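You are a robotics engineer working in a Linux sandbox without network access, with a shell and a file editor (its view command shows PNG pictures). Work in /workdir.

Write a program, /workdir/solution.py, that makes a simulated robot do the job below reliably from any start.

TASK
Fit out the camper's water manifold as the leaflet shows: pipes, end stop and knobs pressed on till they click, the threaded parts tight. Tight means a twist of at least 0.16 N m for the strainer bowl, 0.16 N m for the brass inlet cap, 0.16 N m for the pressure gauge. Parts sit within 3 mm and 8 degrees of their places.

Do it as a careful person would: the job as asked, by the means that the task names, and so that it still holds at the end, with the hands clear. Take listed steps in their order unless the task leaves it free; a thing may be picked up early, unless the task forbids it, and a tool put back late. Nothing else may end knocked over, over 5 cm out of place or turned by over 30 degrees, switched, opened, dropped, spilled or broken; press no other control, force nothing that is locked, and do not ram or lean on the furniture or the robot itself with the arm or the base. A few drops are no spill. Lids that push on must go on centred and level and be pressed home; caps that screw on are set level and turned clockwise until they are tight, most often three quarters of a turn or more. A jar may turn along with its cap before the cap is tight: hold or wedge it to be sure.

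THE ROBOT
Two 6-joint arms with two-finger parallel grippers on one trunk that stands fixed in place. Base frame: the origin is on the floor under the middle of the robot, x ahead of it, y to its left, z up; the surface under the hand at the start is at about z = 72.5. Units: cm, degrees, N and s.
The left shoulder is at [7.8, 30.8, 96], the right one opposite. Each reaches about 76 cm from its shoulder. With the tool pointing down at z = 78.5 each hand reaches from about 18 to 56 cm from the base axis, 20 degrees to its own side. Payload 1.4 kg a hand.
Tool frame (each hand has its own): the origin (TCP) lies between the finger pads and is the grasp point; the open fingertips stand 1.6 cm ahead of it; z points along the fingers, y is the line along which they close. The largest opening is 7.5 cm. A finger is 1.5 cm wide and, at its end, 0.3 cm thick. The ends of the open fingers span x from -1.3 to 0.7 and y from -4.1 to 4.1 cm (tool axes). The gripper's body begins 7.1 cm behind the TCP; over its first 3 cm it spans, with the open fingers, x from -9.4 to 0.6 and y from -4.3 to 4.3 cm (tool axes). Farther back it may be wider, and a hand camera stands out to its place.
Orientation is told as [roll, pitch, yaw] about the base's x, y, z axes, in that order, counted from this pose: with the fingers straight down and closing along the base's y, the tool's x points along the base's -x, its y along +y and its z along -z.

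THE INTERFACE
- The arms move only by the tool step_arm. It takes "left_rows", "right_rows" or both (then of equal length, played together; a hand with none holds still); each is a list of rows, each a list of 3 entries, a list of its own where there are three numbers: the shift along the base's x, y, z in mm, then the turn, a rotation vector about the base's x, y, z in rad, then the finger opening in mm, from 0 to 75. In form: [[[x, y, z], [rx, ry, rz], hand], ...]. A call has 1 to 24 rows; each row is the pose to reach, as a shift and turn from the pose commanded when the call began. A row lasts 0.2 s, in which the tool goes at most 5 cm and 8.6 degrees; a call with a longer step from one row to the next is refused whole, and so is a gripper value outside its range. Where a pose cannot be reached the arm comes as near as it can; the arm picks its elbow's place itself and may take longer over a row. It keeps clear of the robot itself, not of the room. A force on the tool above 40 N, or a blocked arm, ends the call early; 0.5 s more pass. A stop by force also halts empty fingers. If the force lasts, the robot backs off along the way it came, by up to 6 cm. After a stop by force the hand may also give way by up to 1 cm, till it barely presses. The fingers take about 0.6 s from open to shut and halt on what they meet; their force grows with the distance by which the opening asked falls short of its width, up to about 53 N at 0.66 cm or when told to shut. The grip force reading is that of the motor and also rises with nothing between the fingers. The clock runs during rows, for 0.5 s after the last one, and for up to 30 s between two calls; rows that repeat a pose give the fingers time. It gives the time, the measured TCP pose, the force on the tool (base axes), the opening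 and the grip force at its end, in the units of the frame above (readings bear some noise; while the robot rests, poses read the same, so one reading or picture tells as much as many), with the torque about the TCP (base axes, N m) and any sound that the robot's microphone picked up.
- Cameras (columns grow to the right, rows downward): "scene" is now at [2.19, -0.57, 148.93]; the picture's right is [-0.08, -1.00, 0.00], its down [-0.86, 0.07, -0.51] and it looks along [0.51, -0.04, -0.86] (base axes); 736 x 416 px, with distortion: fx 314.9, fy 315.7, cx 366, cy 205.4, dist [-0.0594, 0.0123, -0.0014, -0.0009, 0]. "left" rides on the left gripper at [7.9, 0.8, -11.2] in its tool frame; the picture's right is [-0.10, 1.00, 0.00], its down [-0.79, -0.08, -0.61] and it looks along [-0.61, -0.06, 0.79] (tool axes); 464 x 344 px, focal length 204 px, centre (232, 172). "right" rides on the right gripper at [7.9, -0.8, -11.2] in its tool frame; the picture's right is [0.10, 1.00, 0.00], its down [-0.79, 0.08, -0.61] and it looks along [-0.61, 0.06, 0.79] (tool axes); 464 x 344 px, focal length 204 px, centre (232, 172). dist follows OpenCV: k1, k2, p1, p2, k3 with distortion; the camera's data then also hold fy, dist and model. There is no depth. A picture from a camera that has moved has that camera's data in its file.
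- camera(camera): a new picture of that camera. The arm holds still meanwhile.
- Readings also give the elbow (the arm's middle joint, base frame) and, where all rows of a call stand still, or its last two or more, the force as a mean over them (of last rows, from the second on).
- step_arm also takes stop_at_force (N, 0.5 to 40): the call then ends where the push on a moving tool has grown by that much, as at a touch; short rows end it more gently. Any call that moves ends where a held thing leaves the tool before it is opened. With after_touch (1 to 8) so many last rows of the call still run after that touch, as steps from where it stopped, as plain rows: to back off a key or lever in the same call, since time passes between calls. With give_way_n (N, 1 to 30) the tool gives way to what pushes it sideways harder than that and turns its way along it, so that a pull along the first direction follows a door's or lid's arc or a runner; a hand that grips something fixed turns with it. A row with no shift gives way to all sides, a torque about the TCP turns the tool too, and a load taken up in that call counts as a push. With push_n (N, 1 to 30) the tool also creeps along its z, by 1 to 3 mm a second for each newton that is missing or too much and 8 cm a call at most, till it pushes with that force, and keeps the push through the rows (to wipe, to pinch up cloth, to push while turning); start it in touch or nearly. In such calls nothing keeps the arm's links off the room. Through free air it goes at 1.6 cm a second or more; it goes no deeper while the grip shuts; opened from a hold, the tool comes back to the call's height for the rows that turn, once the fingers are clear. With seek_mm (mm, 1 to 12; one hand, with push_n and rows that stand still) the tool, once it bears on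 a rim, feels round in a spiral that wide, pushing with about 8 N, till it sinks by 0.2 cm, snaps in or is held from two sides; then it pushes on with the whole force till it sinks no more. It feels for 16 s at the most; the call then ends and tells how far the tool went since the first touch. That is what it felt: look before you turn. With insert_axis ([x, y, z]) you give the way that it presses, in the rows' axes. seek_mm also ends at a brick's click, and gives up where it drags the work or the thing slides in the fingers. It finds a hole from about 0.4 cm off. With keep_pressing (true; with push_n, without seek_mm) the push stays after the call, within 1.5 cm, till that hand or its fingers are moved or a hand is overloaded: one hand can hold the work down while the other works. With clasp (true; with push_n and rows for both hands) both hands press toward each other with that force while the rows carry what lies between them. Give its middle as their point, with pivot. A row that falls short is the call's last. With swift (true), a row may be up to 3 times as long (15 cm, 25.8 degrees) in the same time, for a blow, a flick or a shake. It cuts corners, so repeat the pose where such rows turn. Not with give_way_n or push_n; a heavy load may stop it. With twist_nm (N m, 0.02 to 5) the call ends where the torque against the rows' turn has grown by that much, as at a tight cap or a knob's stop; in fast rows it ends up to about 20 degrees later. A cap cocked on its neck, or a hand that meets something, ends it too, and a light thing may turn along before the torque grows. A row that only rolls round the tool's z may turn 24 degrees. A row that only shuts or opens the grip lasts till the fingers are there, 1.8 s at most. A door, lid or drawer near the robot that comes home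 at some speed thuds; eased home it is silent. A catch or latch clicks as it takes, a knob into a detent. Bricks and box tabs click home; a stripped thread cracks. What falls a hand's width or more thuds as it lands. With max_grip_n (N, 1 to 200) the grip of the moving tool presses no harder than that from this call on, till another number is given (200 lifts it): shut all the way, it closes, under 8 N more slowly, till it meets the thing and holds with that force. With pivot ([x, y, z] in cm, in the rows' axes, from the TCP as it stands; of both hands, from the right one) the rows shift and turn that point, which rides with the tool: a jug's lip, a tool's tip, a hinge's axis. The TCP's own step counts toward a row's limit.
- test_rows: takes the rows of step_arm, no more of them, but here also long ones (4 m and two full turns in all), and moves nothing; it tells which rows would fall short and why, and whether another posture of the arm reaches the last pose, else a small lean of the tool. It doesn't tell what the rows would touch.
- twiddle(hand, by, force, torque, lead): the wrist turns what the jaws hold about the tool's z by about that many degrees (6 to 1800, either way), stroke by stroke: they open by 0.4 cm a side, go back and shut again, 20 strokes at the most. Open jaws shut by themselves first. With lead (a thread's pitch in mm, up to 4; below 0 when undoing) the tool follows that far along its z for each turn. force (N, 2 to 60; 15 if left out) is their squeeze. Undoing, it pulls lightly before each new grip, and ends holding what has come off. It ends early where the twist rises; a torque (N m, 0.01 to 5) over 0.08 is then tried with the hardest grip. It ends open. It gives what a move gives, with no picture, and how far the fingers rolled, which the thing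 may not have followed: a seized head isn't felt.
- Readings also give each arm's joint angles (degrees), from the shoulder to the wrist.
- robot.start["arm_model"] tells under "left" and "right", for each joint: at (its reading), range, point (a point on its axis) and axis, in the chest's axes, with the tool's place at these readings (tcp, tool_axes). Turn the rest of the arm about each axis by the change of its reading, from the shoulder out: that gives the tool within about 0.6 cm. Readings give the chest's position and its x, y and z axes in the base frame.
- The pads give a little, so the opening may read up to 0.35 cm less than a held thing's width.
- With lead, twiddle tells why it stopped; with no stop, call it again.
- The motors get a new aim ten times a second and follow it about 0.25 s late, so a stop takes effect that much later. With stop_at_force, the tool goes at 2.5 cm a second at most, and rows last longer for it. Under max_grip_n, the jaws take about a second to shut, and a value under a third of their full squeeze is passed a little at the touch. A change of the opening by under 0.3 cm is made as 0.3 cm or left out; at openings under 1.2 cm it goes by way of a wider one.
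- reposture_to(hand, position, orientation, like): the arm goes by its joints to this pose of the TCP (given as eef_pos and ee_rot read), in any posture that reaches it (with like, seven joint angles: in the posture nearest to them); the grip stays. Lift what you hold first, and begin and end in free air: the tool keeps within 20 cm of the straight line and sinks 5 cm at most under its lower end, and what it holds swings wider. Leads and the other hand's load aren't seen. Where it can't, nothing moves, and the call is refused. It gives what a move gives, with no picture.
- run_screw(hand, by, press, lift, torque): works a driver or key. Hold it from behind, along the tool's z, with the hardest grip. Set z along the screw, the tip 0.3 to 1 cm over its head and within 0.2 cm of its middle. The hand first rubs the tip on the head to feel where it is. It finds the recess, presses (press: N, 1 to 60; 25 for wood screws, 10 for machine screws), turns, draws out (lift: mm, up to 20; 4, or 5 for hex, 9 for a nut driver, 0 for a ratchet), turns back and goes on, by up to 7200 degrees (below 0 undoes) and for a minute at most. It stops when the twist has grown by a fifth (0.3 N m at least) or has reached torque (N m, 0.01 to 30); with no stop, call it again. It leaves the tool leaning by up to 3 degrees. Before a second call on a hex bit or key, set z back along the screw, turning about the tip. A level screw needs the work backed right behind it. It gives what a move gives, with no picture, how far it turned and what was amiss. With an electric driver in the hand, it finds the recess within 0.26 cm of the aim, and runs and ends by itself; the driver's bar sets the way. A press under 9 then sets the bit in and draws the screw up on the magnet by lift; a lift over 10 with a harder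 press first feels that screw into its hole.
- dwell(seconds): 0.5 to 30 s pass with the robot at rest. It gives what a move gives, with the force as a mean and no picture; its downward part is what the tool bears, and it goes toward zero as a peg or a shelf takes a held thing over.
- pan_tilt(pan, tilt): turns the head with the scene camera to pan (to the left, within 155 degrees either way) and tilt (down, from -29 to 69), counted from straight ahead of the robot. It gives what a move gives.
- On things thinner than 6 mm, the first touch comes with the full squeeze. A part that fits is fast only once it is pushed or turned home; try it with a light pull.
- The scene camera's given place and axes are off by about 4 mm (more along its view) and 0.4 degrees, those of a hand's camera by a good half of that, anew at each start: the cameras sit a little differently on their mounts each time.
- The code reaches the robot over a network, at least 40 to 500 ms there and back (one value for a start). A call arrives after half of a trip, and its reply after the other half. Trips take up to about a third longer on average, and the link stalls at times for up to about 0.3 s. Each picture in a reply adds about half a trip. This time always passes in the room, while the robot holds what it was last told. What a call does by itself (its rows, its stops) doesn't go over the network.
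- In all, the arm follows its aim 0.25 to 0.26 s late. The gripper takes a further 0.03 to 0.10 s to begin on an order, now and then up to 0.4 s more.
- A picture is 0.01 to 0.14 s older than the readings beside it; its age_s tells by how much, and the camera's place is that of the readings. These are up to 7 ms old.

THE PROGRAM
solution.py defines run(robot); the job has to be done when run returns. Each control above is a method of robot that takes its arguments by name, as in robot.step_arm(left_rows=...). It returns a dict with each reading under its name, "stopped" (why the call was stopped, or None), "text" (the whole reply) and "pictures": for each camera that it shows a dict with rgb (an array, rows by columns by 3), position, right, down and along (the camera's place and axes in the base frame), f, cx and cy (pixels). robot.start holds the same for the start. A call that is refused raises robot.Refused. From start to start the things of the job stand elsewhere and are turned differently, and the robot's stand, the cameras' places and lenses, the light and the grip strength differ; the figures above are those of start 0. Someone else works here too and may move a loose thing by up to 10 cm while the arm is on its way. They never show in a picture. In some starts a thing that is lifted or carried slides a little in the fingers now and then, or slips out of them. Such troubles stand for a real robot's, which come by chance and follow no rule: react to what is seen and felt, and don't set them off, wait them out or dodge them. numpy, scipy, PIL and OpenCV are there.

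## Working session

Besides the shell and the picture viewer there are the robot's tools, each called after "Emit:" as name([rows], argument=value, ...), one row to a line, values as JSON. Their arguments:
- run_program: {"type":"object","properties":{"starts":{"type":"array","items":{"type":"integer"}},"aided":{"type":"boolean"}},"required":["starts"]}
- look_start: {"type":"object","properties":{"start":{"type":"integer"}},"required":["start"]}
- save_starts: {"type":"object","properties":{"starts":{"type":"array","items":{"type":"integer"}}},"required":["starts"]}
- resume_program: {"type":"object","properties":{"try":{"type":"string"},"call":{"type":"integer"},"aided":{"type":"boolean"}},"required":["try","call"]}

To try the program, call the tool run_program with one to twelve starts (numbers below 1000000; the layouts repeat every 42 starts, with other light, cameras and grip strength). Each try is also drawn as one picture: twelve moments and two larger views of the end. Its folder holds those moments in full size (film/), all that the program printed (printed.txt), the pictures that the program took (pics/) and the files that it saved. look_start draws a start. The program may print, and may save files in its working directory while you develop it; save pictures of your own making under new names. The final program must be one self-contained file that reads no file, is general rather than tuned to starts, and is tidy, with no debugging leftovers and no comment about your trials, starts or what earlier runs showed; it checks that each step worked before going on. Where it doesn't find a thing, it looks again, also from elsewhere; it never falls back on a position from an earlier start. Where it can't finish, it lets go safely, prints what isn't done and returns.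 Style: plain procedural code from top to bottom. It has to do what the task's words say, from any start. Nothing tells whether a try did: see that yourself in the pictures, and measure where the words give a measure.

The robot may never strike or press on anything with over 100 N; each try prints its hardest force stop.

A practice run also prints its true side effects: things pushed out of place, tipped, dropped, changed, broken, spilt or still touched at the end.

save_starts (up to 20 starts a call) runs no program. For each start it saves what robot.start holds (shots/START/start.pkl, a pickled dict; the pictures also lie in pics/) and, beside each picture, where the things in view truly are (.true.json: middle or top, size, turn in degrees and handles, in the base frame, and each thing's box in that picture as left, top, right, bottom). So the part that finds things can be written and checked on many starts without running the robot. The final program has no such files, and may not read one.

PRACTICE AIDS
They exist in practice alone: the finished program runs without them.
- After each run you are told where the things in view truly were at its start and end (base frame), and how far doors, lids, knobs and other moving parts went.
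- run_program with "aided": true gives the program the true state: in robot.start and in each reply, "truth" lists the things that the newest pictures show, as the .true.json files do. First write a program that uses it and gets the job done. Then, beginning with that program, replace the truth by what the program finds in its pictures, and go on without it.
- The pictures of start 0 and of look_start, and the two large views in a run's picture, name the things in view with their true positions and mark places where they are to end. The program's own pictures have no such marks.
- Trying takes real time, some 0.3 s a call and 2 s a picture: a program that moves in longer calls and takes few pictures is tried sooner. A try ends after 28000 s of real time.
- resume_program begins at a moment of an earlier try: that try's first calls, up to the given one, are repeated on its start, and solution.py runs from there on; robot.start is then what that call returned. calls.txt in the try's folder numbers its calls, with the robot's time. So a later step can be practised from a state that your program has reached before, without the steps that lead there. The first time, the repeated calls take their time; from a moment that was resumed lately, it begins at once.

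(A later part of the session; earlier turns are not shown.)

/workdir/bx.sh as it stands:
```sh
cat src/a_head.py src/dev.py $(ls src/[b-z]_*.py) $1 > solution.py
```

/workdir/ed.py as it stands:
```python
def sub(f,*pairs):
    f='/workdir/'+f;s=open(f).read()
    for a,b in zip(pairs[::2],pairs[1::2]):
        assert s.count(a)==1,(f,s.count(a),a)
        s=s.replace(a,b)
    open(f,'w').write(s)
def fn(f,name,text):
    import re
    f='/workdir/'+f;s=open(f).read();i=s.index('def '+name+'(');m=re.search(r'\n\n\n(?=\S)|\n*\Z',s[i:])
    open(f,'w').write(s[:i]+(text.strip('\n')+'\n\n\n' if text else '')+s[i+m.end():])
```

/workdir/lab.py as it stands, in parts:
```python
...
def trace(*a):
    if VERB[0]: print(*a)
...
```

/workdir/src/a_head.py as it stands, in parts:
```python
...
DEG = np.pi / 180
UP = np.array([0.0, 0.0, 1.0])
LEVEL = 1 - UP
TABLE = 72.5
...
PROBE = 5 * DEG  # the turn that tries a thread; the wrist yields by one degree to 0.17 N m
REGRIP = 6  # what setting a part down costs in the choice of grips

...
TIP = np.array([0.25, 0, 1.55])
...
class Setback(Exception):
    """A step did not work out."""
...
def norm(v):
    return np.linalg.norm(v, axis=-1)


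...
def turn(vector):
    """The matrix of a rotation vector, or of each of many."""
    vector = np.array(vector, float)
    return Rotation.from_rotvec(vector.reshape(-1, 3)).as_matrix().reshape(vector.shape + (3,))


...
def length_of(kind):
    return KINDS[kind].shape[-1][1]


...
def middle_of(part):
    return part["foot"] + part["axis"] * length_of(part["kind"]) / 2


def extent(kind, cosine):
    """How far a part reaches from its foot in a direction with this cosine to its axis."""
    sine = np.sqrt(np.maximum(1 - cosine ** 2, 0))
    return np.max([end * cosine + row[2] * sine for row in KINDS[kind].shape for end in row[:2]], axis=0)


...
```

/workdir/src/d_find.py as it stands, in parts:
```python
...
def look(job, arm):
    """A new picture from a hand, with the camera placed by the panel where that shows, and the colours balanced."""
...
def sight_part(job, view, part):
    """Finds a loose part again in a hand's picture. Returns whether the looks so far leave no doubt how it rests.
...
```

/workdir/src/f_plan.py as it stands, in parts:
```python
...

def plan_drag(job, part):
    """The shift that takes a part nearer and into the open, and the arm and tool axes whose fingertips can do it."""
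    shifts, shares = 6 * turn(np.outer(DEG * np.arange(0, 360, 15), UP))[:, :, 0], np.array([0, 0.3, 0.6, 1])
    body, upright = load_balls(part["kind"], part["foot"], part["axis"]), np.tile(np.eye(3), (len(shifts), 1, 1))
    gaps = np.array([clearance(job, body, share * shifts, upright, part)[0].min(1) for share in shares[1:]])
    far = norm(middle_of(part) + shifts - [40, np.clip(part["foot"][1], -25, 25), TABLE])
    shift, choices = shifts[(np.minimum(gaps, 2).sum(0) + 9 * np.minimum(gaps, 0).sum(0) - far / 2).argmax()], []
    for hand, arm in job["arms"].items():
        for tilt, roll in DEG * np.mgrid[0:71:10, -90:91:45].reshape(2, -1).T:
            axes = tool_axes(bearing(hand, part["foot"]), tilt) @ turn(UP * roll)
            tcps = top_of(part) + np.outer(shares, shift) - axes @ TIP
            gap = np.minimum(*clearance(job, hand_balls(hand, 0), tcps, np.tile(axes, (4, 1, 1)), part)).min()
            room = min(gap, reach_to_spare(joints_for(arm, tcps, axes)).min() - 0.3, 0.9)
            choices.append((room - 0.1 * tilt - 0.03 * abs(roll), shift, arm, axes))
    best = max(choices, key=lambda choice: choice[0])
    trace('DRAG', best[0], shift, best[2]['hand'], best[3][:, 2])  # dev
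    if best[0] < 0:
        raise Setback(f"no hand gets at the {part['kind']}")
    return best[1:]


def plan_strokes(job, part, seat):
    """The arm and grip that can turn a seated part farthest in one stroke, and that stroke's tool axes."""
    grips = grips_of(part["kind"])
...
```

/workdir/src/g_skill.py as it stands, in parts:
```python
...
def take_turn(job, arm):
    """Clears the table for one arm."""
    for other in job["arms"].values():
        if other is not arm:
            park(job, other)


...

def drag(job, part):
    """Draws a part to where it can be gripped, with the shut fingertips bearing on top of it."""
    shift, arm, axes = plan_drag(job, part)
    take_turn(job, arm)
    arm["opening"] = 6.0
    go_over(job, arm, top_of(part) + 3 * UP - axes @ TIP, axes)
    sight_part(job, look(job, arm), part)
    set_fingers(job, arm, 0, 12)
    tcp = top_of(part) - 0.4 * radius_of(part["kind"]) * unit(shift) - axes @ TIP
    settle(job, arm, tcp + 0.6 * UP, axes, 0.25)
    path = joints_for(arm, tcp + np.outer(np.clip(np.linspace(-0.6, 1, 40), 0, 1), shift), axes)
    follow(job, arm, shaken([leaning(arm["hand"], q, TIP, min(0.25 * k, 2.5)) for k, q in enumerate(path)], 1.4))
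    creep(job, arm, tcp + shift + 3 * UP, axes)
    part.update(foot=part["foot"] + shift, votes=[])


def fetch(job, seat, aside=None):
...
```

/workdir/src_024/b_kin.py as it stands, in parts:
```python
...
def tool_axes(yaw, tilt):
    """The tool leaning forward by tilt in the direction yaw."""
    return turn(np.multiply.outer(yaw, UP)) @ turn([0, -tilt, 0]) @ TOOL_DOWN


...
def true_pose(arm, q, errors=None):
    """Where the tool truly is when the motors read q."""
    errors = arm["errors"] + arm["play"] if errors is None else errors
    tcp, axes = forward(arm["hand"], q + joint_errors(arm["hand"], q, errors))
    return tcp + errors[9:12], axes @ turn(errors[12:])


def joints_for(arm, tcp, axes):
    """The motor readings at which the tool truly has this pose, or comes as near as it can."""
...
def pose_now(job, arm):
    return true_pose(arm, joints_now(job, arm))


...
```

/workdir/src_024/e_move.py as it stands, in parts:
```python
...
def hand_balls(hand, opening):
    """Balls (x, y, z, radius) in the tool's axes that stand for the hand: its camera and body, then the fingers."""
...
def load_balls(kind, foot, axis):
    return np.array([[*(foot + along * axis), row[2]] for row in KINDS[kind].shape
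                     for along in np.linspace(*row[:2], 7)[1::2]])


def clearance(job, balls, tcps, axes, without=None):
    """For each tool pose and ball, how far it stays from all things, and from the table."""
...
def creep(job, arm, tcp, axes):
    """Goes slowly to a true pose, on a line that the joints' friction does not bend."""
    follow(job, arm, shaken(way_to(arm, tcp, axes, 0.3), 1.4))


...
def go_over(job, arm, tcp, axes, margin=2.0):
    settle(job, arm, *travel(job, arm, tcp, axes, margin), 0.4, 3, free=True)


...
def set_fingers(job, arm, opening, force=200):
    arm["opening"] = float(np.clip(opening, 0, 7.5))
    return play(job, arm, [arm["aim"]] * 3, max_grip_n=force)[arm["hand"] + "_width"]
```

```bash
cd /workdir; cat src/e_move.py src/h_run.py src/b_kin.py src/dev.py
```

```text
# ---------------------------------------------------------------- moving

def hand_balls(hand, opening):
    """Balls (x, y, z, radius) in the tool's axes that stand for the hand: its camera and body, then the fingers."""
    balls = [[8.6, 0.8 * SIDE[hand], -12.1, 2.1], [4.5, 0, -12, 1.8], [-4.4, 0, -14, 4.5], [-4.4, 0, -22, 4.5]]
    balls += [[x, y, -9.2, 2.2] for x in (-1.6, -7.2) for y in (-3.5, 0, 3.5)]
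    balls += [[-8.6, y, -5.8, 1.05] for y in (-3.3, -1.1, 1.1, 3.3)]
    for z, back, thickness, count in ((1.45, -0.15, 0.3, 2), (0.5, -1.1, 0.4, 3), (-0.7, -2.1, 0.62, 3),
                                      (-2.2, -3.2, 1.2, 3), (-4, -4.4, 1.9, 3), (-6, -6, 2.75, 3)):
        balls += [[x, sign * (opening + thickness) / 2, z, thickness / 2]
                  for x in np.linspace(back, 0.7 - thickness / 2, count) for sign in (-1, 1)]
    return np.array(balls)


def load_balls(kind, foot, axis):
    return np.array([[*(foot + along * axis), row[2]] for row in KINDS[kind].shape
                     for along in np.linspace(*row[:2], 7)[1::2]])


def clearance(job, balls, tcps, axes, without=None):
    """For each tool pose and ball, how far it stays from all things, and from the table."""
    points = tcps[:, None] + balls[:, :3] @ axes.transpose(0, 2, 1)
    flat = points.reshape(-1, 3)
    drums, blocks = surroundings(job, without)
    drums = np.vstack([drums, job["clutter"]])
    gaps = np.full(len(flat), 99.0)
    for planes, _ in blocks + [block(box_corners(np.zeros(3), np.eye(3), STAND), DARK)]:
        gaps = np.minimum(gaps, (planes[:, :3] @ flat.T + planes[:, 3:]).max(0))
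    for group in np.array_split(drums[drums[:, 1].argsort()], 8):
        ends, reach = group[:, :6].reshape(-1, 3), group[:, 6].max() + balls[:, 3].max() + 3
        near = ((flat > ends.min(0) - reach) & (flat < ends.max(0) + reach)).all(1)
        gaps[near] = np.minimum(gaps[near], drum_distances(flat[near], group).min(1))
    return gaps.reshape(-1, len(balls)) - balls[:, 3], points[..., 2] - TABLE - balls[:, 3]


def play(job, arm, path, **options):
    """Sends a path of motor readings in calls of 24 rows; stops at the first call that ends early."""
    hand, path = arm["hand"], np.vstack([arm["aim"], path])
    tcps, axes = forward(hand, path)
    sizes = np.maximum(norm(np.diff(tcps, axis=0)) / 4.3, norm(turn_vector(axes[1:] @ axes[:-1].mT)) / 0.13)
    path = np.vstack([np.linspace(a, b, int(size) + 2)[1:] for a, b, size in zip(path, path[1:], sizes)])
    for batch in np.array_split(path, (len(path) + 23) // 24):
        aim, aim_axes = forward(hand, arm["aim"])
        rows = [[(10 * (tcp - aim)).tolist(), turn_vector(axes @ aim_axes.T).tolist(), 10 * arm["opening"]]
                for tcp, axes in zip(*forward(hand, batch))]
        job["reply"] = reply = job["robot"].step_arm(**{hand + "_rows": rows}, **options)
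        arm["aim"], arm["parked"] = batch[-1], False
        job["clicks"] += any(sound in reply["text"].partition("heard")[2] for sound in ("snap", "click"))
        trace_move(arm, reply, options)  # dev
        if reply["stopped"]:
            arm["aim"], arm["aim known"] = joints_now(job, arm), False
            break
    return job["reply"]


def follow(job, arm, path):
    """Plays a path on which nothing should stop the arm."""
    stopped = play(job, arm, path)["stopped"]
    if stopped:
        raise Setback(f"the {arm['hand']} arm was stopped: {stopped}")


def way_to(arm, tcp, axes, step=1.5):
    """The straight path from the present aim to a true pose."""
    start, start_axes = true_pose(arm, arm["aim"])
    spin = turn_vector(axes @ start_axes.T)
    bend = np.abs(joints_for(arm, tcp, axes) - arm["aim"]).max()
    shares = np.linspace(0, 1, int(max(norm(tcp - start) / step, bend / (3 * DEG))) + 2)[1:, None]
    return joints_for(arm, start + shares * (tcp - start), turn(shares * spin) @ start_axes)


def eased(hand, path, pace):
    """The path spaced anew, so that the arm speeds up and slows down gently, and goes slowly when stretched."""
    steps = np.maximum(norm(np.diff(forward(hand, path)[0], axis=0)) / 4, np.abs(np.diff(path, axis=0)).max(1) / 0.11)
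    marks = np.r_[0, np.cumsum(steps * np.where(path[1:, 2] < -56 * DEG, 2.5, 1))]
    times = marks[-1] * np.sin(np.linspace(0, np.pi / 2, int(1.5 * marks[-1] / pace) + 3)[1:]) ** 2
    return np.array([np.interp(times, marks, joint) for joint in path.T]).T


def shaken(path, sizes):
    """The path with a small to and fro in every joint, which keeps the joints from sticking."""
    return np.vstack([path + np.outer((-1) ** np.arange(len(path)) * sizes, STICTION), path[-1]])


def creep(job, arm, tcp, axes):
    """Goes slowly to a true pose, on a line that the joints' friction does not bend."""
    follow(job, arm, shaken(way_to(arm, tcp, axes, 0.3), 1.4))


def settle(job, arm, tcp, axes, within=0.12, tries=2, free=False):
    """Moves to a true pose nearby and shakes the joints' friction out. Returns by how much the tool misses it.

    A large miss is put down to the aim only in free air, since elsewhere the hand may rest on something.
    """
    for count in range(tries):
        way = way_to(arm, tcp, axes)
        follow(job, arm, np.vstack([way, shaken([way[-1]] * 17, np.linspace(2.6, 0.6, 17))]))
        miss = norm((pose_now(job, arm)[0] - tcp) * [1, 1, 0.5])
        trust = min(0.4, 0.1 / miss) if arm["aim known"] and not (free and count) else 1
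        arm["aim"], arm["aim known"] = way[-1] + trust * (joints_now(job, arm) - way[-1]), True
        trace('  settle', 10 * (pose_now(job, arm)[0] - tcp), trust, way[-1][2] / DEG) if miss > .45 else 0  # dev
        if miss < within:
            break
    return miss


def travel(job, arm, tcp, axes, margin=2.5):
    """Takes the hand over all things in its way to the lowest free place at or above a pose, and returns that."""
    hand, arm["play"] = arm["hand"], np.zeros(15)
    balls = hand_balls(hand, arm["opening"] or job["reply"][hand + "_width"])
    if arm["held"]:
        balls = np.vstack([balls, load_balls(arm["held"]["kind"], *arm["held"]["in hand"])])
    ends = inverse(hand, *true_pose(arm, arm["aim"])), inverse(hand, tcp, axes)
    tcps, turns = forward(hand, np.linspace(*ends, int(np.abs(ends[1] - ends[0]).max() / (2 * DEG)) + 2))
    at_ends = np.minimum(*clearance(job, balls, tcps[[0, -1]], turns[[0, -1]])).min(1)
    margins = np.clip(at_ends - 0.1 + 0.3 * norm(tcps[:, None] - tcps[[0, -1]]), 0.8, margin).min(1)
    for _ in range(50):
        low = np.minimum(*clearance(job, balls, tcps, turns)).min(1) < margins
        if not low.any():
            break
        tcps[:, 2] += 0.7 * ndimage.uniform_filter1d(ndimage.maximum_filter1d(low * 1.0, 9), 5)
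    down = np.linspace(tcps[-1], tcp, 20)
    free = np.minimum(*clearance(job, balls, down, np.tile(axes, (20, 1, 1)))).min(1) > margins[-1] - 0.1
    down = down[:max(np.cumprod(free).sum(), 1)]
    path = [arm["aim"], way_to(arm, tcps[0], turns[0]), joints_for(arm, tcps, turns), joints_for(arm, down, axes)]
    follow(job, arm, eased(hand, np.vstack(path), 0.7 if arm["held"] else 1))
    return down[-1], axes


def go_over(job, arm, tcp, axes, margin=2.0):
    settle(job, arm, *travel(job, arm, tcp, axes, margin), 0.4, 3, free=True)


def park(job, arm):
    """Takes an arm out of the other's way and out of the head's view."""
    if not arm["parked"]:
        place = shoulder(arm["hand"]) + [8, 24 * SIDE[arm["hand"]], 2]
        travel(job, arm, place, tool_axes(bearing(arm["hand"], place), 0))
        arm["parked"] = True


def set_fingers(job, arm, opening, force=200):
    arm["opening"] = float(np.clip(opening, 0, 7.5))
    return play(job, arm, [arm["aim"]] * 3, max_grip_n=force)[arm["hand"] + "_width"]


# ---------------------------------------------------------------- the job

def free_hands(job):
    """Leaves what a hand still holds on its seat or on the table, and lifts the empty hands."""
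    for arm in job["arms"].values():
        if arm["held"] and "seat" in arm["held"]:
            let_go(job, arm)
        elif arm["held"] and still_holds(job, arm):
            put_aside(job, arm)
        else:
            arm["held"], arm["opening"] = None, max(arm["opening"], 3.0)
            if pose_now(job, arm)[0][2] < TABLE + 10:
                rise(job, arm, 4)


def part_on(job, seat):
    return next((part for part in job["parts"] if part.get("seat") == seat), None)


def left_to_do(job):
    done = [part["seat"] for part in job["parts"] if part["done"]]
    return [seat for step in STEPS for seat in step if seat not in done]


def clear_the_way(job):
    """Moves those parts into the open that would be out of reach behind the parts fitted before them."""
    fitted = []
    for step in [[seat for seat in step if not part_on(job, seat)] for step in STEPS]:
        for seat in {seat[0]: seat for seat in step}.values():
            for part in loose_parts(job, seat[0]) if fitted else ():
                now, later = [min(stances(state, arm, part, part["foot"], part["axis"], grips_of(seat[0]))[0].min()
                                  for arm in job["arms"].values())
                              for state in (job, dict(job, parts=job["parts"] + fitted))]
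                if later > now + 3:
                    fetch(job, seat, aside=part)
        fitted += [{"kind": seat[0], "foot": seat_place(job, seat, KINDS[seat[0]].home), "axis": UP, "state": "seated"}
                   for seat in step]


def fit_out(job, seat):
    if not part_on(job, seat):
        set_on(job, fetch(job, seat), seat)
    part = part_on(job, seat)
    if KINDS[seat[0]].joint == "thread":
        screw_tight(job, part)
    elif not part["done"]:
        press_again(job, part)
    if not part["done"]:
        raise Setback(f"the {seat[0]} does not sit right")


def run(robot):
    job = {"robot": robot, "reply": robot.start, "arms": {hand: new_arm(robot.start, hand) for hand in SIDE},
           "origin": TABLE * UP, "axes": np.eye(3), "drift": 0, "parts": [], "clutter": NO_DRUMS, "clicks": 0,
           "range": 53, "trying": [], "failed": []}
    setbacks = []
    while left_to_do(job) and setbacks.count(left_to_do(job)[0]) < 6:
        try:
            free_hands(job)
            survey(job)
            for arm in job["arms"].values():
                if not arm["known"]:
                    job["drift"] = 0
                    calibrate(job, arm)
            clear_the_way(job)
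            for seat in left_to_do(job):
                fit_out(job, seat)
                if ONLY and len(left_to_do(job)) <= 13 - ONLY: return  # dev
        except (Setback, robot.Refused) as setback:
            print(f"Looking things over again, since {setback}.")
            trace('SETBACK', setback)  # dev
            job["failed"], job["trying"] = job["failed"] + job["trying"], []
            setbacks += left_to_do(job)[:1]
    try:
        free_hands(job)
        for arm in job["arms"].values():
            park(job, arm)
    except (Setback, robot.Refused) as setback:
        print(f"The hands are not clear, since {setback}.")
    for seat in left_to_do(job):
        print(f"Not done: the {seat[0]}.")


# ---------------------------------------------------------------- the arms' kinematics and their errors

def shoulder(hand):
    return np.array([6.0, 30.0 * SIDE[hand], 96.0])


def bearing(hand, point):
    return np.arctan2(point[1] - shoulder(hand)[1], point[0] - shoulder(hand)[0])


def tool_axes(yaw, tilt):
    """The tool leaning forward by tilt in the direction yaw."""
    return turn(np.multiply.outer(yaw, UP)) @ turn([0, -tilt, 0]) @ TOOL_DOWN


def links(hand, q):
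    """The places of the links' ends from the shoulder to the TCP, and the tool's axes."""
    turns, axes, points = turn(q[..., None] * JOINT_AXES), np.eye(3), [shoulder(hand)]
    for k, link in enumerate(LINKS):
        axes = axes @ turns[..., k, :, :]
        points.append(points[-1] + axes @ link)
    return np.array(points[1:]), axes @ TOOL_DOWN


def forward(hand, q):
    points, axes = links(hand, q)
    return points[-1], axes


def inverse(hand, tcp, axes, least_bend=0):
    """The joint angles for tool poses; beyond the arm's reach they are those of the stretched arm."""
    x, y, z = np.moveaxis(tcp - axes @ TOOL_DOWN @ LINKS[5] - shoulder(hand), -1, 0)
    yaw = np.arctan2(y, x)
    m = np.moveaxis(turn(np.multiply.outer(-yaw, UP)) @ axes @ TOOL_DOWN, (-2, -1), (0, 1))
    pitch = np.arctan2(m[0, 2], m[2, 2])
    offset, upper, fore, wrist = norm(LINKS[:4])
    out, up = np.hypot(x, y) - offset + wrist * np.sin(pitch), z + wrist * np.cos(pitch)
    bend = np.arccos(np.clip((out ** 2 + up ** 2 - upper ** 2 - fore ** 2) / (2 * upper * fore), -1, np.cos(least_bend)))
    lean = np.arctan2(out, up) - np.arctan2(fore * np.sin(bend), upper + fore * np.cos(bend))
    elbow = bend - np.arctan2(LINKS[2, 0], LINKS[2, 2])
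    return np.stack([yaw, lean, elbow, pitch - lean - elbow, np.arcsin(np.clip(-m[1, 2], -1, 1)),
                     np.arctan2(m[1, 0], m[1, 1])], -1)


def read_pose(reply, hand):
    angles = Rotation.from_euler("xyz", reply[hand + "_ee_rot"], degrees=True)
    return np.array(reply[hand + "_eef_pos"]), angles.as_matrix() @ TOOL_DOWN


def new_arm(start, hand):
    """An arm's state. Its errors are: joint offsets (6), sag (3), shift of the base (3), turn of the camera (3)."""
    tcp, axes = read_pose(start, hand)
    picture = start["pictures"][hand]
    lens = axes.T @ (picture["position"] - tcp)
    lens_axes = axes.T @ np.array([picture["right"], picture["down"], picture["along"]]).T
    spread = np.r_[DEG * np.array([1.2, 2, 2.5, 3, 3, 4]), [0.15 * DEG] * 3, 0.9, 0.9, 0.4, [0.25 * DEG] * 3]
    return {"hand": hand, "aim": inverse(hand, tcp, axes), "aim known": False, "opening": 7.5, "held": None,
            "parked": False, "known": False, "lens": lens, "given lens": lens, "lens axes": turn(turn_vector(lens_axes)),
            "errors": np.r_[np.zeros(6), DEG * np.array([0.33, 0.28, 0.5]), np.zeros(6)],
            "doubt": np.diag(spread ** 2), "play": np.zeros(15)}


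def joint_errors(hand, q, errors):
    """By how much the true joint angles exceed the motors' readings q: their offsets and the sag under load."""
    points = links(hand, q)[0]
    out = np.moveaxis(points[..., 0] * np.cos(q[..., 0]) + points[..., 1] * np.sin(q[..., 0]), 0, -1)
    weights = np.triu([[0, 0.103, 0.054, 0.108, 0, 0.02]] * 3)
    torques = out @ weights.T - out[..., :3] * weights.sum(1) + 0.13
    return errors[:6] + (errors[6:9] * torques) @ np.eye(3, 6, 1)


def true_pose(arm, q, errors=None):
    """Where the tool truly is when the motors read q."""
    errors = arm["errors"] + arm["play"] if errors is None else errors
    tcp, axes = forward(arm["hand"], q + joint_errors(arm["hand"], q, errors))
    return tcp + errors[9:12], axes @ turn(errors[12:])


def joints_for(arm, tcp, axes):
    """The motor readings at which the tool truly has this pose, or comes as near as it can."""
    errors = arm["errors"] + arm["play"]
    q = real = inverse(arm["hand"], tcp - errors[9:12], axes @ turn(-errors[12:]), 10 * DEG + max(errors[2], 0))
    for _ in range(2):
        q = real - joint_errors(arm["hand"], q, errors)
    return np.clip(q, JOINT_LOW, JOINT_HIGH)


def reach_to_spare(q):
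    return norm(LINKS[1:3]).sum() * (1 - np.cos((q[..., 2] + np.arctan2(LINKS[2, 0], LINKS[2, 2])) / 2))


def joints_now(job, arm):
    return inverse(arm["hand"], *read_pose(job["reply"], arm["hand"]))


def pose_now(job, arm):
    return true_pose(arm, joints_now(job, arm))


def leaning(hand, q, point, force):
    """The joint angles to ask for so that the soft joints, held at q, push down at this point of the tool."""
    tcp, axes = forward(hand, q + 1e-4 * np.eye(7, 6))
    heights = (tcp + axes @ point)[:, 2]
    return q - force * 100 * (heights[:6] - heights[6]) / STIFFNESS


import pickle, copy, time
np.set_printoptions(precision=2,suppress=True,linewidth=200)
LOG=[];NCALL=[0];TRUTH=[[]]
def trace(*a):
    with open('out.txt','a') as f: print(f'[{NCALL[0]}]',*[round(float(x),2) if isinstance(x,(float,np.floating)) else x for x in a],file=f)
def trace_move(arm,r,options):
    NCALL[0]+=1;TRUTH[0]=r.get('truth',[])
    extra=[l for l in r['text'].split('\n') if l and not l.startswith(('left','right','chest','head','time','stops so far'))]
    h=arm['hand']
    with open('moves.pkl','ab') as f: pickle.dump(dict(n=NCALL[0],hand=h,aim=arm['aim'],opt=options,r={k:v for k,v in r.items()}),f)
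    extra=[l.replace('; the commanded pose is now the measured one',' C=M') for l in extra]
    if extra or r['stopped'] or set(options)-{'max_grip_n','twist_nm'}: trace('   >>',options,extra,r[h+'_eef_pos'],'F',r[h+'_contact_force'],'M',r[h+'_moment'],'w',r[h+'_width'],r[h+'_grasp_force'])
def trace_picture(job,cam,r):
    NCALL[0]+=1;TRUTH[0]=r.get('truth',[])
    with open('log.pkl','ab') as f: pickle.dump(dict(n=NCALL[0],cam=cam,pic=r['pictures'][cam],truth=r.get('truth'),job={k:v for k,v in job.items() if k!='robot'}),f)
def truth_near(p):
    T=[t for t in TRUTH[0] if t['size'][0]<5]
    return min(T,key=lambda t:np.linalg.norm(np.array(t['centre'])-p)) if T else None
def tr(job,tag,part,foot,axis,*more):
    c=foot+axis*length_of(part['kind'])/2;t=truth_near(c)
    trace(tag,part['kind'],'ax',(axis[:2]/DEG).round(1) if axis[2]>.9 else axis,*more,*(['| err',(10*(c-t['centre'])).round(1),'tilt',t['tilt'],t['foot_top_z'][0],'yaw',t['yaw']] if t else []))
SH=[0,0,25];FOUND=[];ONLY=0
```

```bash
cd /workdir; cat ed.py; cat src/d_find.py
```

```text
def sub(f,*pairs):
    f='/workdir/'+f;s=open(f).read()
    for a,b in zip(pairs[::2],pairs[1::2]):
        assert s.count(a)==1,(f,s.count(a),a)
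        s=s.replace(a,b)
    open(f,'w').write(s)
def fn(f,name,text):
    import re
    f='/workdir/'+f;s=open(f).read();i=s.index('def '+name+'(');m=re.search(r'\n\n\n(?=\S)|\n*\Z',s[i:])
    open(f,'w').write(s[:i]+(text.strip('\n')+'\n\n\n' if text else '')+s[i+m.end():])
# ---------------------------------------------------------------- finding things by their colours and shapes

def likeness(image, colour, shading=0.45):
    """How much each pixel is like a colour, from 0 to 1, with much slack for shading."""
    tones, own = [np.log(np.maximum(values, 0) + 15.0) @ OPPONENT.T for values in (image, colour)]
    slack = [0.6, 0.045, 0.09] if colour == WOOD else np.hypot([shading, 0.05, 0.1], own * [0, 0.4, 0.4])
    return np.exp(-0.5 * (((tones - own) / slack) ** 2).sum(-1)).astype(np.float32)


def on_map(layer, places):
    """The values of one of the table's maps at a two-dimensional array of places."""
    return sample(layer.astype(np.float32), 2 * (places - MAP[0, 0])[..., 1::-1])


def bare(job, view, pixels, without=None):
    """Which of these pixels should show wood, as far as is known."""
    drums, blocks = surroundings(job, without)
    colour = cast(view, pixels.reshape(-1, 2), np.vstack([drums, view["load"]]), blocks + view["blocks"])[1]
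    inside = (np.abs(pixels - view["centre"]) < view["centre"] - 2).all(-1)
    return (colour == WOOD).all(1).reshape(inside.shape) & inside & (
        on_map(job["table"], on_level(view, pixels, TABLE)) > 0.5)


def balance(view, pixels):
    """Scales the picture's colours so that these pixels, most of them wood, have the colour of wood."""
    colours = sample(view["image"], pixels.reshape(-1, 1, 2))[:, 0] if len(pixels) else np.zeros((0, 3))
    colours = colours[colours[:, 0] > 1.25 * colours[:, 2]]
    if len(colours) > 20:
        view["image"] *= WOOD / np.median(colours, axis=0)


def best_placing(view, marks, xs, ys, yaws):
    """The place and turn on the table at which marks, each a picture and points, gather most, and their mean."""
    places = np.array([[x, y, TABLE] for x in xs for y in ys])
    scores = np.array([sum(sample(image, project(view, places[:, None] + points @ turn(UP * yaw).T)).mean(1)
                           for image, points in marks) for yaw in yaws]) / len(marks)
    which, where = np.unravel_index(scores.argmax(), scores.shape)
    return places[where], turn(UP * yaws[which]), scores.max()


def find_panel(job, view):
    """Finds the panel in a picture from the head, and corrects the camera's height and lean by it."""
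    origin, axes, _ = best_placing(view, ring_marks(view, np.zeros(3), np.eye(3), 2), np.arange(30, 80, 0.7),
                                   np.arange(-40, 40, 0.7), DEG * np.arange(-40, 41, 4))
    freedom = np.diag([2, 2, 0.5, 0.4 * DEG, 0.4 * DEG, 5 * DEG])
    rough = with_panel_moved(job, np.r_[origin - job["origin"], turn_vector(axes @ job["axes"].T)])
    amounts, _, share, _ = fit_panel(rough, view, freedom, (3, 2, 2, 1.5))
    motion = freedom @ amounts
    trace('panel', share, origin + motion[:3], (turn_vector(axes) + motion[3:]) / DEG)  # dev
    if share < 0.45:
        return False
    origin, axes = origin + LEVEL * motion[:3], turn(UP * motion[3:]) @ axes
    lean = turn(-LEVEL * motion[3:])
    view["at"], view["axes"] = origin + lean @ (view["at"] - origin - UP * motion[:3]), lean @ view["axes"]
    change = np.r_[origin - job["origin"], turn_vector(axes @ job["axes"].T)]
    if norm(change * [1, 1, 0, 0, 0, PLATE[1]]) > 0.5:
        move_panel(job, change)
        job["drift"] = 0.3
    return True


def find_table(view):
    """The map of the table top."""
    wood = sample(likeness(view["image"], WOOD), project(view, MAP)) > 0.4
    labels = ndimage.label(ndimage.binary_opening(wood, iterations=2))[0]
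    cells = np.argwhere(labels == 1 + np.bincount(labels.ravel())[1:].argmax())[:, ::-1].astype(np.int32)
    return cv2.fillConvexPoly(np.zeros(wood.shape, np.uint8), cv2.convexHull(cells), 1)


def find_leaflet(job, view):
    """The corners of the leaflet, whose white sheet begins along a line behind the panel."""
    paper, wood = [cv2.GaussianBlur(likeness(view["image"], colour), None, 0.8) for colour in (PAPER, WOOD)]
    line = np.linspace(LEAFLET[0], LEAFLET[1], 16)
    sides = np.vstack(np.linspace(LEAFLET[:2], LEAFLET[2:4], 12)[1:4])
    inward = np.vstack([np.tile([0.5, 0, 0], (16, 1)), sides * [0, -0.04, 0]])
    marks = [(paper, np.vstack([line, sides]) + inward), (wood, np.vstack([line, sides]) - inward)]
    origin, axes, score = best_placing(view, marks, job["origin"][0] + np.arange(10, 36, 0.5),
                                       job["origin"][1] + np.arange(-20, 20, 0.7), DEG * np.arange(-24, 25, 1.5))
    trace('leaflet', score, origin - job['origin'], turn_vector(axes)[2] / DEG)  # dev
    return origin + (LEAFLET * [1, 1.02, 1] - [0.2, 0, 0]) @ axes.T


def floor_under(job, spot):
    """The height of the level top under a spot: the parts board's or the table's."""
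    on_board = (np.abs((spot - job["board"][0]) @ job["board"][1]) < BOARD)[:2].all()
    return TABLE + BOARD[2] * on_board


def ways_to_rest(job, kind, view, pixel, floor):
    """Each way in which a part may rest with its middle on this pixel's ray: foot, axis and the top it is on."""
    for axis in resting_axes(KINDS[kind].tilts, 20):
        half, board = axis * length_of(kind) / 2, TABLE + BOARD[2]
        in_hole = on_level(view, pixel, board - HOLE + half[2]) - half
        if kind.endswith("pipe") and axis[2] > 0.9 and floor_under(job, in_hole) == board:
            yield in_hole, axis, board
        else:
            yield on_level(view, pixel, floor + extent(kind, -axis[2]) + half[2]) - half, axis, floor


def match_parts(job, view, pixel, kinds, without=None):
    """Slides drawings of resting parts over the picture round a pixel. Returns each one where it scores best."""
    distance = norm(on_level(view, pixel, TABLE + 1.5) - view["at"])
    close = dict(view, axes=swing(view["axes"][:, 2], rays(view, pixel)) @ view["axes"], f=5 * distance, centre=0)
    grid = np.moveaxis(np.mgrid[-32.0:33, -32:33][::-1], 0, -1)
    pixels = project(view, view["at"] + 30 * rays(close, grid))
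    image = cv2.GaussianBlur(sample(view["image"], pixels), None, 0.6)
    clear = np.float32(ndimage.binary_erosion(bare(job, view, pixels, without), border_value=1))
    wood = likeness(image, WOOD)
    floor = floor_under(job, middle_of(without) if without else on_level(view, pixel, TABLE + BOARD[2] + 0.5))
    found = []
    for kind in kinds:
        drums = part_drums(kind, 0 * UP, UP)
        paints = {tuple(paint) for paint in (*drums[:, 8:14].reshape(-1, 3), *BORE_SHADE * drums[drums[:, 7] > 0, 11:14])}
        fits = {paint: likeness(image, paint, 1.0 if without else 0.45) for paint in paints - {STEEL[3:]}}
        fits = {paint: clear * like / (like + 2 * wood + 0.03) for paint, like in fits.items()}
        odd = clear * np.clip(1 - 2.5 * wood, 0, 1) * (0.3 + 0.7 * np.max(list(fits.values()), axis=0))
        for foot, axis, level in ways_to_rest(job, kind, view, pixel, floor) if np.sum(odd > 0.75) > 30 else ():
            colour = cast(close, grid[11:-11, 11:-11].reshape(-1, 2), part_drums(kind, foot, axis),
                          [(np.array([[0, 0, 1, -level]]), WOOD)])[1].reshape(43, 43, 3)
            masks = {paint: np.float32((colour == paint).all(2)) for paint in fits}
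            whole = sum(masks.values())
            hits = sum(cv2.matchTemplate(fits[paint], mask, cv2.TM_CCORR) for paint, mask in masks.items())
            area = cv2.matchTemplate(0.2 + 0.8 * clear, sum(masks.values()), cv2.TM_CCORR)
            spill = cv2.matchTemplate(odd, cv2.dilate(whole, np.ones((9, 9))) - whole, cv2.TM_CCORR)
            _, score, _, shift = cv2.minMaxLoc(hits / (area + spill + 10))
            score -= (0.02 if without else 0.07) * (abs(axis[2] - np.cos(KINDS[kind].tilts[0] * DEG)) > 0.01)
            half = axis * length_of(kind) / 2
            foot = on_level(close, np.subtract(shift, 11), (foot + half)[2]) - half
            found.append({"kind": kind, "foot": foot, "axis": axis, "score": score,
                          "state": "loose", "votes": [], "turned": 0, "done": False})
    return sorted(found, key=lambda part: -part["score"])


def odd_cells(job, view):
    """The map's cells where something unknown hides the wood."""
    pixels = project(view, MAP)
    wood = likeness(cv2.GaussianBlur(view["image"], None, 0.7), WOOD)
    return (sample(wood, pixels) < 0.25) & ndimage.binary_erosion(bare(job, view, pixels))


def missing_kinds(job):
    kinds = [seat[0] for step in STEPS for seat in step]
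    for part in job["parts"]:
        kinds.remove(part["kind"])
    return kinds


def find_parts(job, view):
    """Adds those of the missing parts that show in the picture, the best matches first."""
    nearby = np.abs(MAP[..., 1] - job["origin"][1]) < job["range"]
    heap = cv2.GaussianBlur(np.float32(odd_cells(job, view) & nearby), None, 1.5)
    found = []
    while heap.max() > 0.35 and len(found) < 9000:
        spot = MAP[np.unravel_index(heap.argmax(), heap.shape)]
        heap[norm(MAP - spot) < 2.8] = 0
        found += match_parts(job, view, project(view, spot), set(missing_kinds(job)))
    FOUND[:] = found  # dev
    taken = []
    for part in sorted(found, key=lambda part: -part["score"]):
        if part["score"] > 0.33 and part["kind"] in missing_kinds(job):
            way = middle_of(part) - view["at"]
            if all(angle_between(way, other) * norm(way) > size for other, size in taken):
                taken.append((way, radius_of(part["kind"]) + 1))
                job["parts"].append(part)


def find_board(job, view):
    """The origin and axes of the parts board, whose wood is lighter and more yellow than the table's."""
    tones = np.log((np.maximum(view["image"], 0) + 15) / np.add(WOOD, 15)) @ OPPONENT.T
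    light = np.float32(np.clip(tones @ [2, 0, 4], 0, 1) * (likeness(view["image"], WOOD) > 0.05))
    rim = np.array([[x, y, 1] for x in np.linspace(-1, 1, 9) for y in np.linspace(-1, 1, 7) if 1 in (abs(x), abs(y))])
    origin, yaw = job["origin"], 0
    for spread, step in ((np.array([22, 50, 90 * DEG]), 1.3), (np.array([2, 2, 12 * DEG]), 0.2)):
        inward = np.array([1, 1, 0]) * max(step, 0.35)
        marks = [(light, rim * (BOARD - inward)), (1 - light, rim * (BOARD + inward))]
        ranges = [middle + np.arange(-half, half, size)
                  for middle, half, size in zip((*origin[:2], yaw), spread, (step, step, step / 8))]
        origin, axes, _ = best_placing(view, marks, *ranges)
        yaw = turn_vector(axes)[2]
    return origin, axes


def find_clutter(job, view):
    """Posts that stand for the larger unknown things on the table."""
    cells = ndimage.binary_opening(ndimage.binary_closing(odd_cells(job, view)), iterations=3)
    spots = np.unique(np.round(MAP[cells & (norm(MAP - job["origin"]) < 70)] / 4), axis=0) * 4
    return np.reshape([post(x, y, TABLE, TABLE + 8, 2.5, DARK) for x, y, _ in spots], (-1, 18))


def take_picture(job, camera):
    reply = job["robot"].camera(camera=camera)
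    trace_picture(job, camera, reply)  # dev
    return reply["pictures"][camera]


def look(job, arm):
    """A new picture from a hand, with the camera placed by the panel where that shows, and the colours balanced."""
    picture = take_picture(job, arm["hand"])
    anchored = locate_hand(job, arm, picture)
    view = hand_view(job, arm, picture)
    if not anchored and len(panel_edges(job, view)[0]) > 200:
        job["drift"] = 0.5 * arm["known"]
        anchored = locate_hand(job, arm, picture, roughly=True) and locate_hand(job, arm, picture)
        view = hand_view(job, arm, picture)
    pixels = np.moveaxis(np.mgrid[0:2:0.06, 0:2:0.06], 0, -1) * view["centre"]
    balance(view, pixels[bare(job, view, pixels)])
    return dict(view, anchored=anchored)


def sight_part(job, view, part):
    """Finds a loose part again in a hand's picture. Returns whether the looks so far leave no doubt how it rests.

    Its distance follows from the table's height and, in a flat view, from its seeming size.
    """
    ways = [part]
    for least in (0.2, 0.33):
        ways = match_parts(job, view, project(view, middle_of(ways[0])), [part["kind"]], part)
        if not ways or ways[0]["score"] < least:
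            raise Setback(f"the {part['kind']} is not where it was seen")
    line = unit(middle_of(ways[0]) - view["at"])
    depth = np.r_[line / max(-line[2], 0.3) * (0.1 if view["anchored"] else 0.2), 0, 0, 0]
    freedom = np.c_[np.diag([0.2, 0.2, 0.05, 0.02, 0.02, 0.2]), depth]
    ways = {tuple(way["axis"]): way for way in ways if way["score"] > ways[0]["score"] - 0.25}
    fits = {axis: fit_part(job, view, part, way["foot"], way["axis"], freedom, (6, 5, 3, 2))
            for axis, way in ways.items()}
    part["votes"].append({axis: ways[axis]["score"] + 0.03 * fit.worth for axis, fit in fits.items()})
    tally = {axis: sum(votes.get(axis, min(votes.values()) - 0.1) for votes in part["votes"][-4:]) for axis in fits}
    best = max(tally, key=tally.get)
    foot, axis, share = fits[best][:3]
    if part["kind"] in REVERSIBLE and axis @ part["axis"] < -0.5:
        foot, axis = foot + axis * length_of(part["kind"]), -axis
    agreement = abs if part["kind"] in REVERSIBLE else float
    rivals = [votes for other, votes in tally.items() if agreement(axis @ other) < 0.8]
    tr(job, 'sight', part, foot, axis, ways[best]['score'], share, view['anchored'], 'margin', tally[best] - max(rivals, default=-9))  # dev
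    if share < 0.25 and ways[best]["score"] < 0.5:
        raise Setback(f"what was taken for the {part['kind']} has another outline")
    part.update(foot=LEVEL * foot + UP * ways[best]["foot"], axis=axis, seen=(foot, depth))
    return all(votes < tally[best] - 0.14 for votes in rivals)
```

```bash
cd /workdir; cat > tmp/e1.py <<'EOF'
import sys; sys.path.insert(0,'/workdir')
from ed import *
fn('src/a_head.py','top_of','''
def behind(part, way):
    """Where fingertips are set down to draw a resting part a level way: just past it, and a little under its top."""
    kind, foot, axis = part["kind"], part["foot"], part["axis"]
    past = extent(kind, -way @ axis) + way @ axis * length_of(kind) / 2 + 1.0
    height = max(foot[2] + extent(kind, axis[2]) - 0.9, TABLE + 0.5)
    return LEVEL * middle_of(part) - past[..., None] * way + height * UP
''')
fn('src/f_plan.py','plan_drag','''
def plan_drag(job, part):
    """The level way that takes a part nearer and into the open, and the arm and tool axes that can draw it there."""
    yaws = DEG * np.arange(0, 360, 10)
    ways, body = -turn(np.outer(yaws, UP))[:, :, 0], load_balls(part["kind"], part["foot"], part["axis"])
    gaps = np.array([clearance(job, body, share * DRAG * ways, turn(0 * ways), part)[0].min(1) for share in (0.3, 0.6, 1)])
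    far = norm(middle_of(part) + DRAG * ways - [40, np.clip(part["foot"][1], -25, 25), TABLE])
    gains, choices = np.minimum(gaps, 2).sum(0) + 9 * np.minimum(gaps, 0).sum(0) - far, []
    for hand, arm in job["arms"].items():
        for tilt, roll in DEG * np.mgrid[0:65:7, -90:91:45].reshape(2, -1).T:
            axes, faults = tool_axes(yaws, tilt) @ turn(UP * roll), 0
            for share in (0, 0.5, 1):
                tcps = behind(part, ways) + share * DRAG * ways - axes @ TIP
                gap = np.minimum(*clearance(job, hand_balls(hand, 0), tcps + 0.4 * UP, axes, part)).min(1)
                miss = norm(true_pose(arm, joints_for(arm, tcps, axes))[0] - tcps)
                faults = np.maximum(faults, miss + np.maximum(0.6 - gap, 0))
            choices += zip(gains - 10 * faults - 2 * tilt - abs(roll) / 2, faults, ways, [arm] * len(ways), axes)
    _, fault, *best = max(choices, key=lambda choice: choice[0])
    trace('DRAG', fault, best[0], best[1]['hand'], best[2][:, 2], best[2][:, 1])  # dev
    if fault > 1:
        raise Setback(f"no hand gets at the {part['kind']}")
    return best
''')
fn('src/g_skill.py','drag','''
def drag(job, part):
    """Draws a part to where it can be gripped, with the shut fingers hooked over it."""
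    way, arm, axes = plan_drag(job, part)
    take_turn(job, arm)
    arm["opening"] = 6.0
    go_over(job, arm, behind(part, way) + 3 * (UP + way) - axes @ TIP, axes)
    foot = part["foot"]
    sight_part(job, look(job, arm), part)
    if norm(part["foot"] - foot) < 1.5:
        set_fingers(job, arm, 0, 12)
        for shift in (2 * UP, 0, DRAG * way, (DRAG - 0.5) * way + 4 * UP):
            creep(job, arm, behind(part, way) + shift - axes @ TIP, axes)
            trace('drag', pose_now(job, arm)[0] + pose_now(job, arm)[1] @ TIP - behind(part, way) - shift)  # dev
        part.update(foot=part["foot"] + (DRAG - 1) * way, votes=[])
''')
sub('src/a_head.py','REGRIP = 6 ','DRAG = 6.0  # how far a part is drawn at a time where no grip gets at it\nREGRIP = 6 ')
EOF
python tmp/e1.py
cat > x_cap.py <<'EOF'

_left=left_to_do;N=[0];_drag=drag
def left_to_do(job): return [s for s in _left(job) if s[0] in('cap','end stop') and N[0]<3]
def clear_the_way(job): pass
def screw_tight(job,part): part['done']=True
def drag(job,part):
    N[0]+=1
    if N[0]>2: raise Setback('enough')
    _drag(job,part)
EOF
sh bx.sh x_cap.py; export OMP_NUM_THREADS=1; time python mock.py 024_start33 2>&1 | tail -30; cat mock.py | head -50
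```

```text
    r=Robot(sys.argv[1],int((sys.argv+[0])[2]));d=f'/workdir/runs/mock_{sys.argv[1][4:]}';os.makedirs(d,exist_ok=True);os.chdir(d);os.system('rm -f *');t=time.time();S.run(r)
                                                                                                                                                                      ~~~~~^^^
  File "/workdir/solution.py", line 1794, in run
    fit_out(job, seat)
    ~~~~~~~^^^^^^^^^^^
  File "/workdir/solution.py", line 1769, in fit_out
    set_on(job, fetch(job, seat), seat)
                ~~~~~^^^^^^^^^^^
  File "/workdir/solution.py", line 1520, in fetch
    drag(job, part)
    ~~~~^^^^^^^^^^^
  File "/workdir/solution.py", line 1819, in drag
    _drag(job,part)
    ~~~~~^^^^^^^^^^
  File "/workdir/solution.py", line 1508, in drag
    creep(job, arm, behind(part, way) + shift - axes @ TIP, axes)
    ~~~~~^^^^^^^^^^^^^^^^^^^^^^^^^^^^^^^^^^^^^^^^^^^^^^^^^^^^^^^^
  File "/workdir/solution.py", line 1015, in creep
    follow(job, arm, shaken(way_to(arm, tcp, axes, 0.3), 1.4))
    ~~~~~~^^^^^^^^^^^^^^^^^^^^^^^^^^^^^^^^^^^^^^^^^^^^^^^^^^^^
  File "/workdir/solution.py", line 986, in follow
    stopped = play(job, arm, path)["stopped"]
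              ~~~~^^^^^^^^^^^^^^^^
  File "/workdir/solution.py", line 974, in play
    job["reply"] = reply = job["robot"].step_arm(**{hand + "_rows": rows}, **options)
                           ~~~~~~~~~~~~~~~~~~~~~^^^^^^^^^^^^^^^^^^^^^^^^^^^^^^^^^^^^^
  File "/workdir/mock.py", line 56, in step_arm
    if drum_distances(tip[None],part_drums(p['kind'],p['foot'],p['axis'])).min()<1.2 and tip[2]<top_of(p)[2]: p['foot']=p['foot']+LEVEL*(t-old[0])
                                                                                                ^^^^^^
NameError: name 'top_of' is not defined
"""mock.py RUN [seed] : runs solution.py on an ideal robot with drawn pictures; the layout comes from RUN's first survey. DROP=kind,kind drops those once."""
import sys,os,pickle,copy,time,numpy as np
sys.path.insert(0,'/workdir');import solution as S
from solution import *
from lab import load,fix
class Robot:
    class Refused(Exception): pass
    def __init__(s,run,seed):
        L=list(load(run).values());e=[e for e in L if e['cam']!='scene'][0];s.w=fix(copy.deepcopy(e['job']));s.rng=np.random.default_rng(seed)
        s.scene={k:v for k,v in L[0]['pic'].items() if k not in('dist','fy')};s.n=0;s.drop=os.environ.get('DROP','').replace('_',' ').split(',')
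        s.arms=s.w['arms']
        for a in s.arms.values(): a.update(q=a['aim'],cmd=forward(a['hand'],a['aim']),width=7.5,held=None,lens=a['given lens'])
        s.start=s.reply();s.start['pictures']={h:s.picture(h) for h in SIDE}
    def reply(s,text='',stopped=None):
        s.n+=1;r=dict(text=text,stopped=stopped,time_s=s.n)
        for h,a in s.arms.items():
            t,ax=forward(h,a['q']);r.update({h+'_eef_pos':t.round(2).tolist(),h+'_ee_rot':Rotation.from_matrix(ax@TOOL_DOWN).as_euler('xyz',degrees=True),h+'_width':a['width'],h+'_grasp_force':50*bool(a['held']),h+'_contact_force':[0,0,0],h+'_moment':[0,0,0]})
        r['truth']=[dict(name=p['kind'],centre=middle_of(p),size=[1],tilt=round(np.arccos(min(p['axis'][2],1))/DEG),yaw=0,foot_top_z=[0]) for p in s.w['parts']]
        return r
    def picture(s,cam):
        drums,blocks=surroundings(s.w);blocks[1]=blocks[1][0],(178,148,100)
        if cam=='scene': p=dict(s.scene)
        else:
            a=s.arms[cam];t,ax=forward(cam,a['q']);A=ax@a['lens axes'];p=dict(rgb=np.zeros((344,464,3)),f=204,cx=232,cy=172,position=t+ax@a['lens'],right=A[:,0],down=A[:,1],along=A[:,2])
        v=new_view(p) if cam=='scene' else hand_view(dict(reply={cam+'_width':a['width']}),dict(a,held=None),p)
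        H,W=p['rgb'].shape[:2];im=np.zeros((H,W,3),np.float32);mid=(drums[:,:3]+drums[:,3:6])/2-v['at'];size=np.hypot(norm(drums[:,:3]-drums[:,3:6])/2,drums[:,6])/norm(mid)
        for y in range(0,H,32):
            for x in range(0,W,32):
                g=np.moveaxis(np.mgrid[y:min(y+32,H),x:min(x+32,W)][::-1],0,-1)*1.;near=np.arccos(unit(mid)@rays(v,np.array([x+16.,y+16])))<size*1.2+.12;near[0]=True
                im[y:y+32,x:x+32]=cast(v,g.reshape(-1,2),drums[near],blocks+v['blocks'])[1].reshape(*g.shape[:2],3)
        if cam=='scene':
            P=on_level(v,np.moveaxis(np.mgrid[:H,:W][::-1],0,-1),TABLE);im[(P[...,0]<22)|(P[...,0]>100)&(im==WOOD).all(2)|(abs(P[...,1])>80)]=60
        p['rgb']=cv2.GaussianBlur(im,None,.6).astype(np.uint8);return p
    def camera(s,camera): return dict(s.reply(),pictures={camera:s.picture(camera)})
    def pan_tilt(s,pan,tilt): return s.reply()
    def rest(s,p,axis=None):
        k=p['kind'];axis=max(resting_axes(KINDS[k].tilts,5),key=lambda a:a@p['axis']) if axis is None else axis;spot=LEVEL*middle_of(p)
        p.update(axis=axis,foot=resting_foot(k,spot+UP*floor_under(s.w,spot),axis))
    def step_arm(s,left_rows=None,right_rows=None,**o):
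        h='left' if left_rows else 'right';a=s.arms[h];t0,ax0=a['cmd'];text='';assert len(left_rows or right_rows)<=24
        for d,r,w in left_rows or right_rows:
            new=t0+np.array(d)/10,turn(r)@ax0
            assert norm(new[0]-a['cmd'][0])<=5 and norm(turn_vector(new[1]@a['cmd'][1].T))<=.15 and 0<=w<=75
            a['cmd']=new;old=true_pose(a,a['q']);a['q']=inverse(h,*new);t,ax=true_pose(a,a['q']);p=a['held'];w/=10
            if p and w>a['width']:
                a['held']=None
                if 'on' not in p: s.rest(p)
                p=None
            if not p:
                for p in s.w['parts'] if w<a['width'] else []:
real	0m39.383s
user	0m38.567s
sys	0m0.772s
```

```bash
cd /workdir; sed -i "s/tip\[2\]<top_of(p)\[2\]/tip[2]<p['foot'][2]+extent(p['kind'],p['axis'][2])/" mock.py; export OMP_NUM_THREADS=1; time python mock.py 024_start33 2>&1 | tail -30; grep -E "DRAG|drag|PLAN|SETB" runs/mock_start33/out.txt | cut -c1-200
```

```text
calls 123 55 s; not on: ['gauge', 'bowl', 'blue knob', 'red knob', 'red knob', 'blue knob', 'screen', 'red pipe', 'red pipe', 'blue pipe', 'blue pipe']
[22] PLAN ('end stop', 4.0, -13.5) right phi 90 y -0.96 pad 3.74 pick 5.14 total 18.86 from [ 63.42 -29.8 ] to (array([32.  , 13.87, 73.26]), array([-0.  , -0.99,  0.14]))
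[39] PLAN ('end stop', 4.0, -13.5) right phi -32 y 0.0 pad 1.41 pick 3.03 total 7.49 from [31.99 13.87] to None
[63] DRAG 0.0 [-0.98  0.17 -0.  ] right [ 0.82 -0.14 -0.56] [ 0.55 -0.1   0.83]
[70] drag [-0.  0.  0.]
[71] drag [-0.    0.01 -0.01]
[72] drag [-0.   -0.   -0.01]
[73] drag [-0.  0. -0.]
[73] PLAN ('cap', -4.2, 11.8) right phi 44 y 0.0 pad 1.77 pick 5.93 total 8.71 from [ 72.08 -30.47] to None
[76] PLAN ('cap', -4.2, 11.8) right phi 52 y 0.0 pad 2.02 pick 11.27 total 14.92 from [ 75.63 -27.34] to None
[79] PLAN ('cap', -4.2, 11.8) right phi 52 y 0.0 pad 5.16 pick 14.24 total 17.9 from [ 75.69 -27.33] to None
[82] DRAG 0.0 [-1. -0. -0.] right [ 0.75  0.   -0.66] [0.66 0.   0.75]
[88] drag [-0.01  0.    0.  ]
[89] drag [-0.05  0.01  0.01]
[90] drag [-0.01 -0.   -0.01]
[91] drag [-0. -0.  0.]
[91] PLAN ('cap', -4.2, 11.8) right phi 44 y 0.0 pad 1.77 pick 4.05 total 6.82 from [ 70.72 -27.22] to None
[94] PLAN ('cap', -4.2, 11.8) right phi 52 y 0.0 pad 0.56 pick 8.46 total 12.11 from [ 73.74 -23.34] to None
real	0m56.315s
user	0m54.819s
sys	0m1.470s
```

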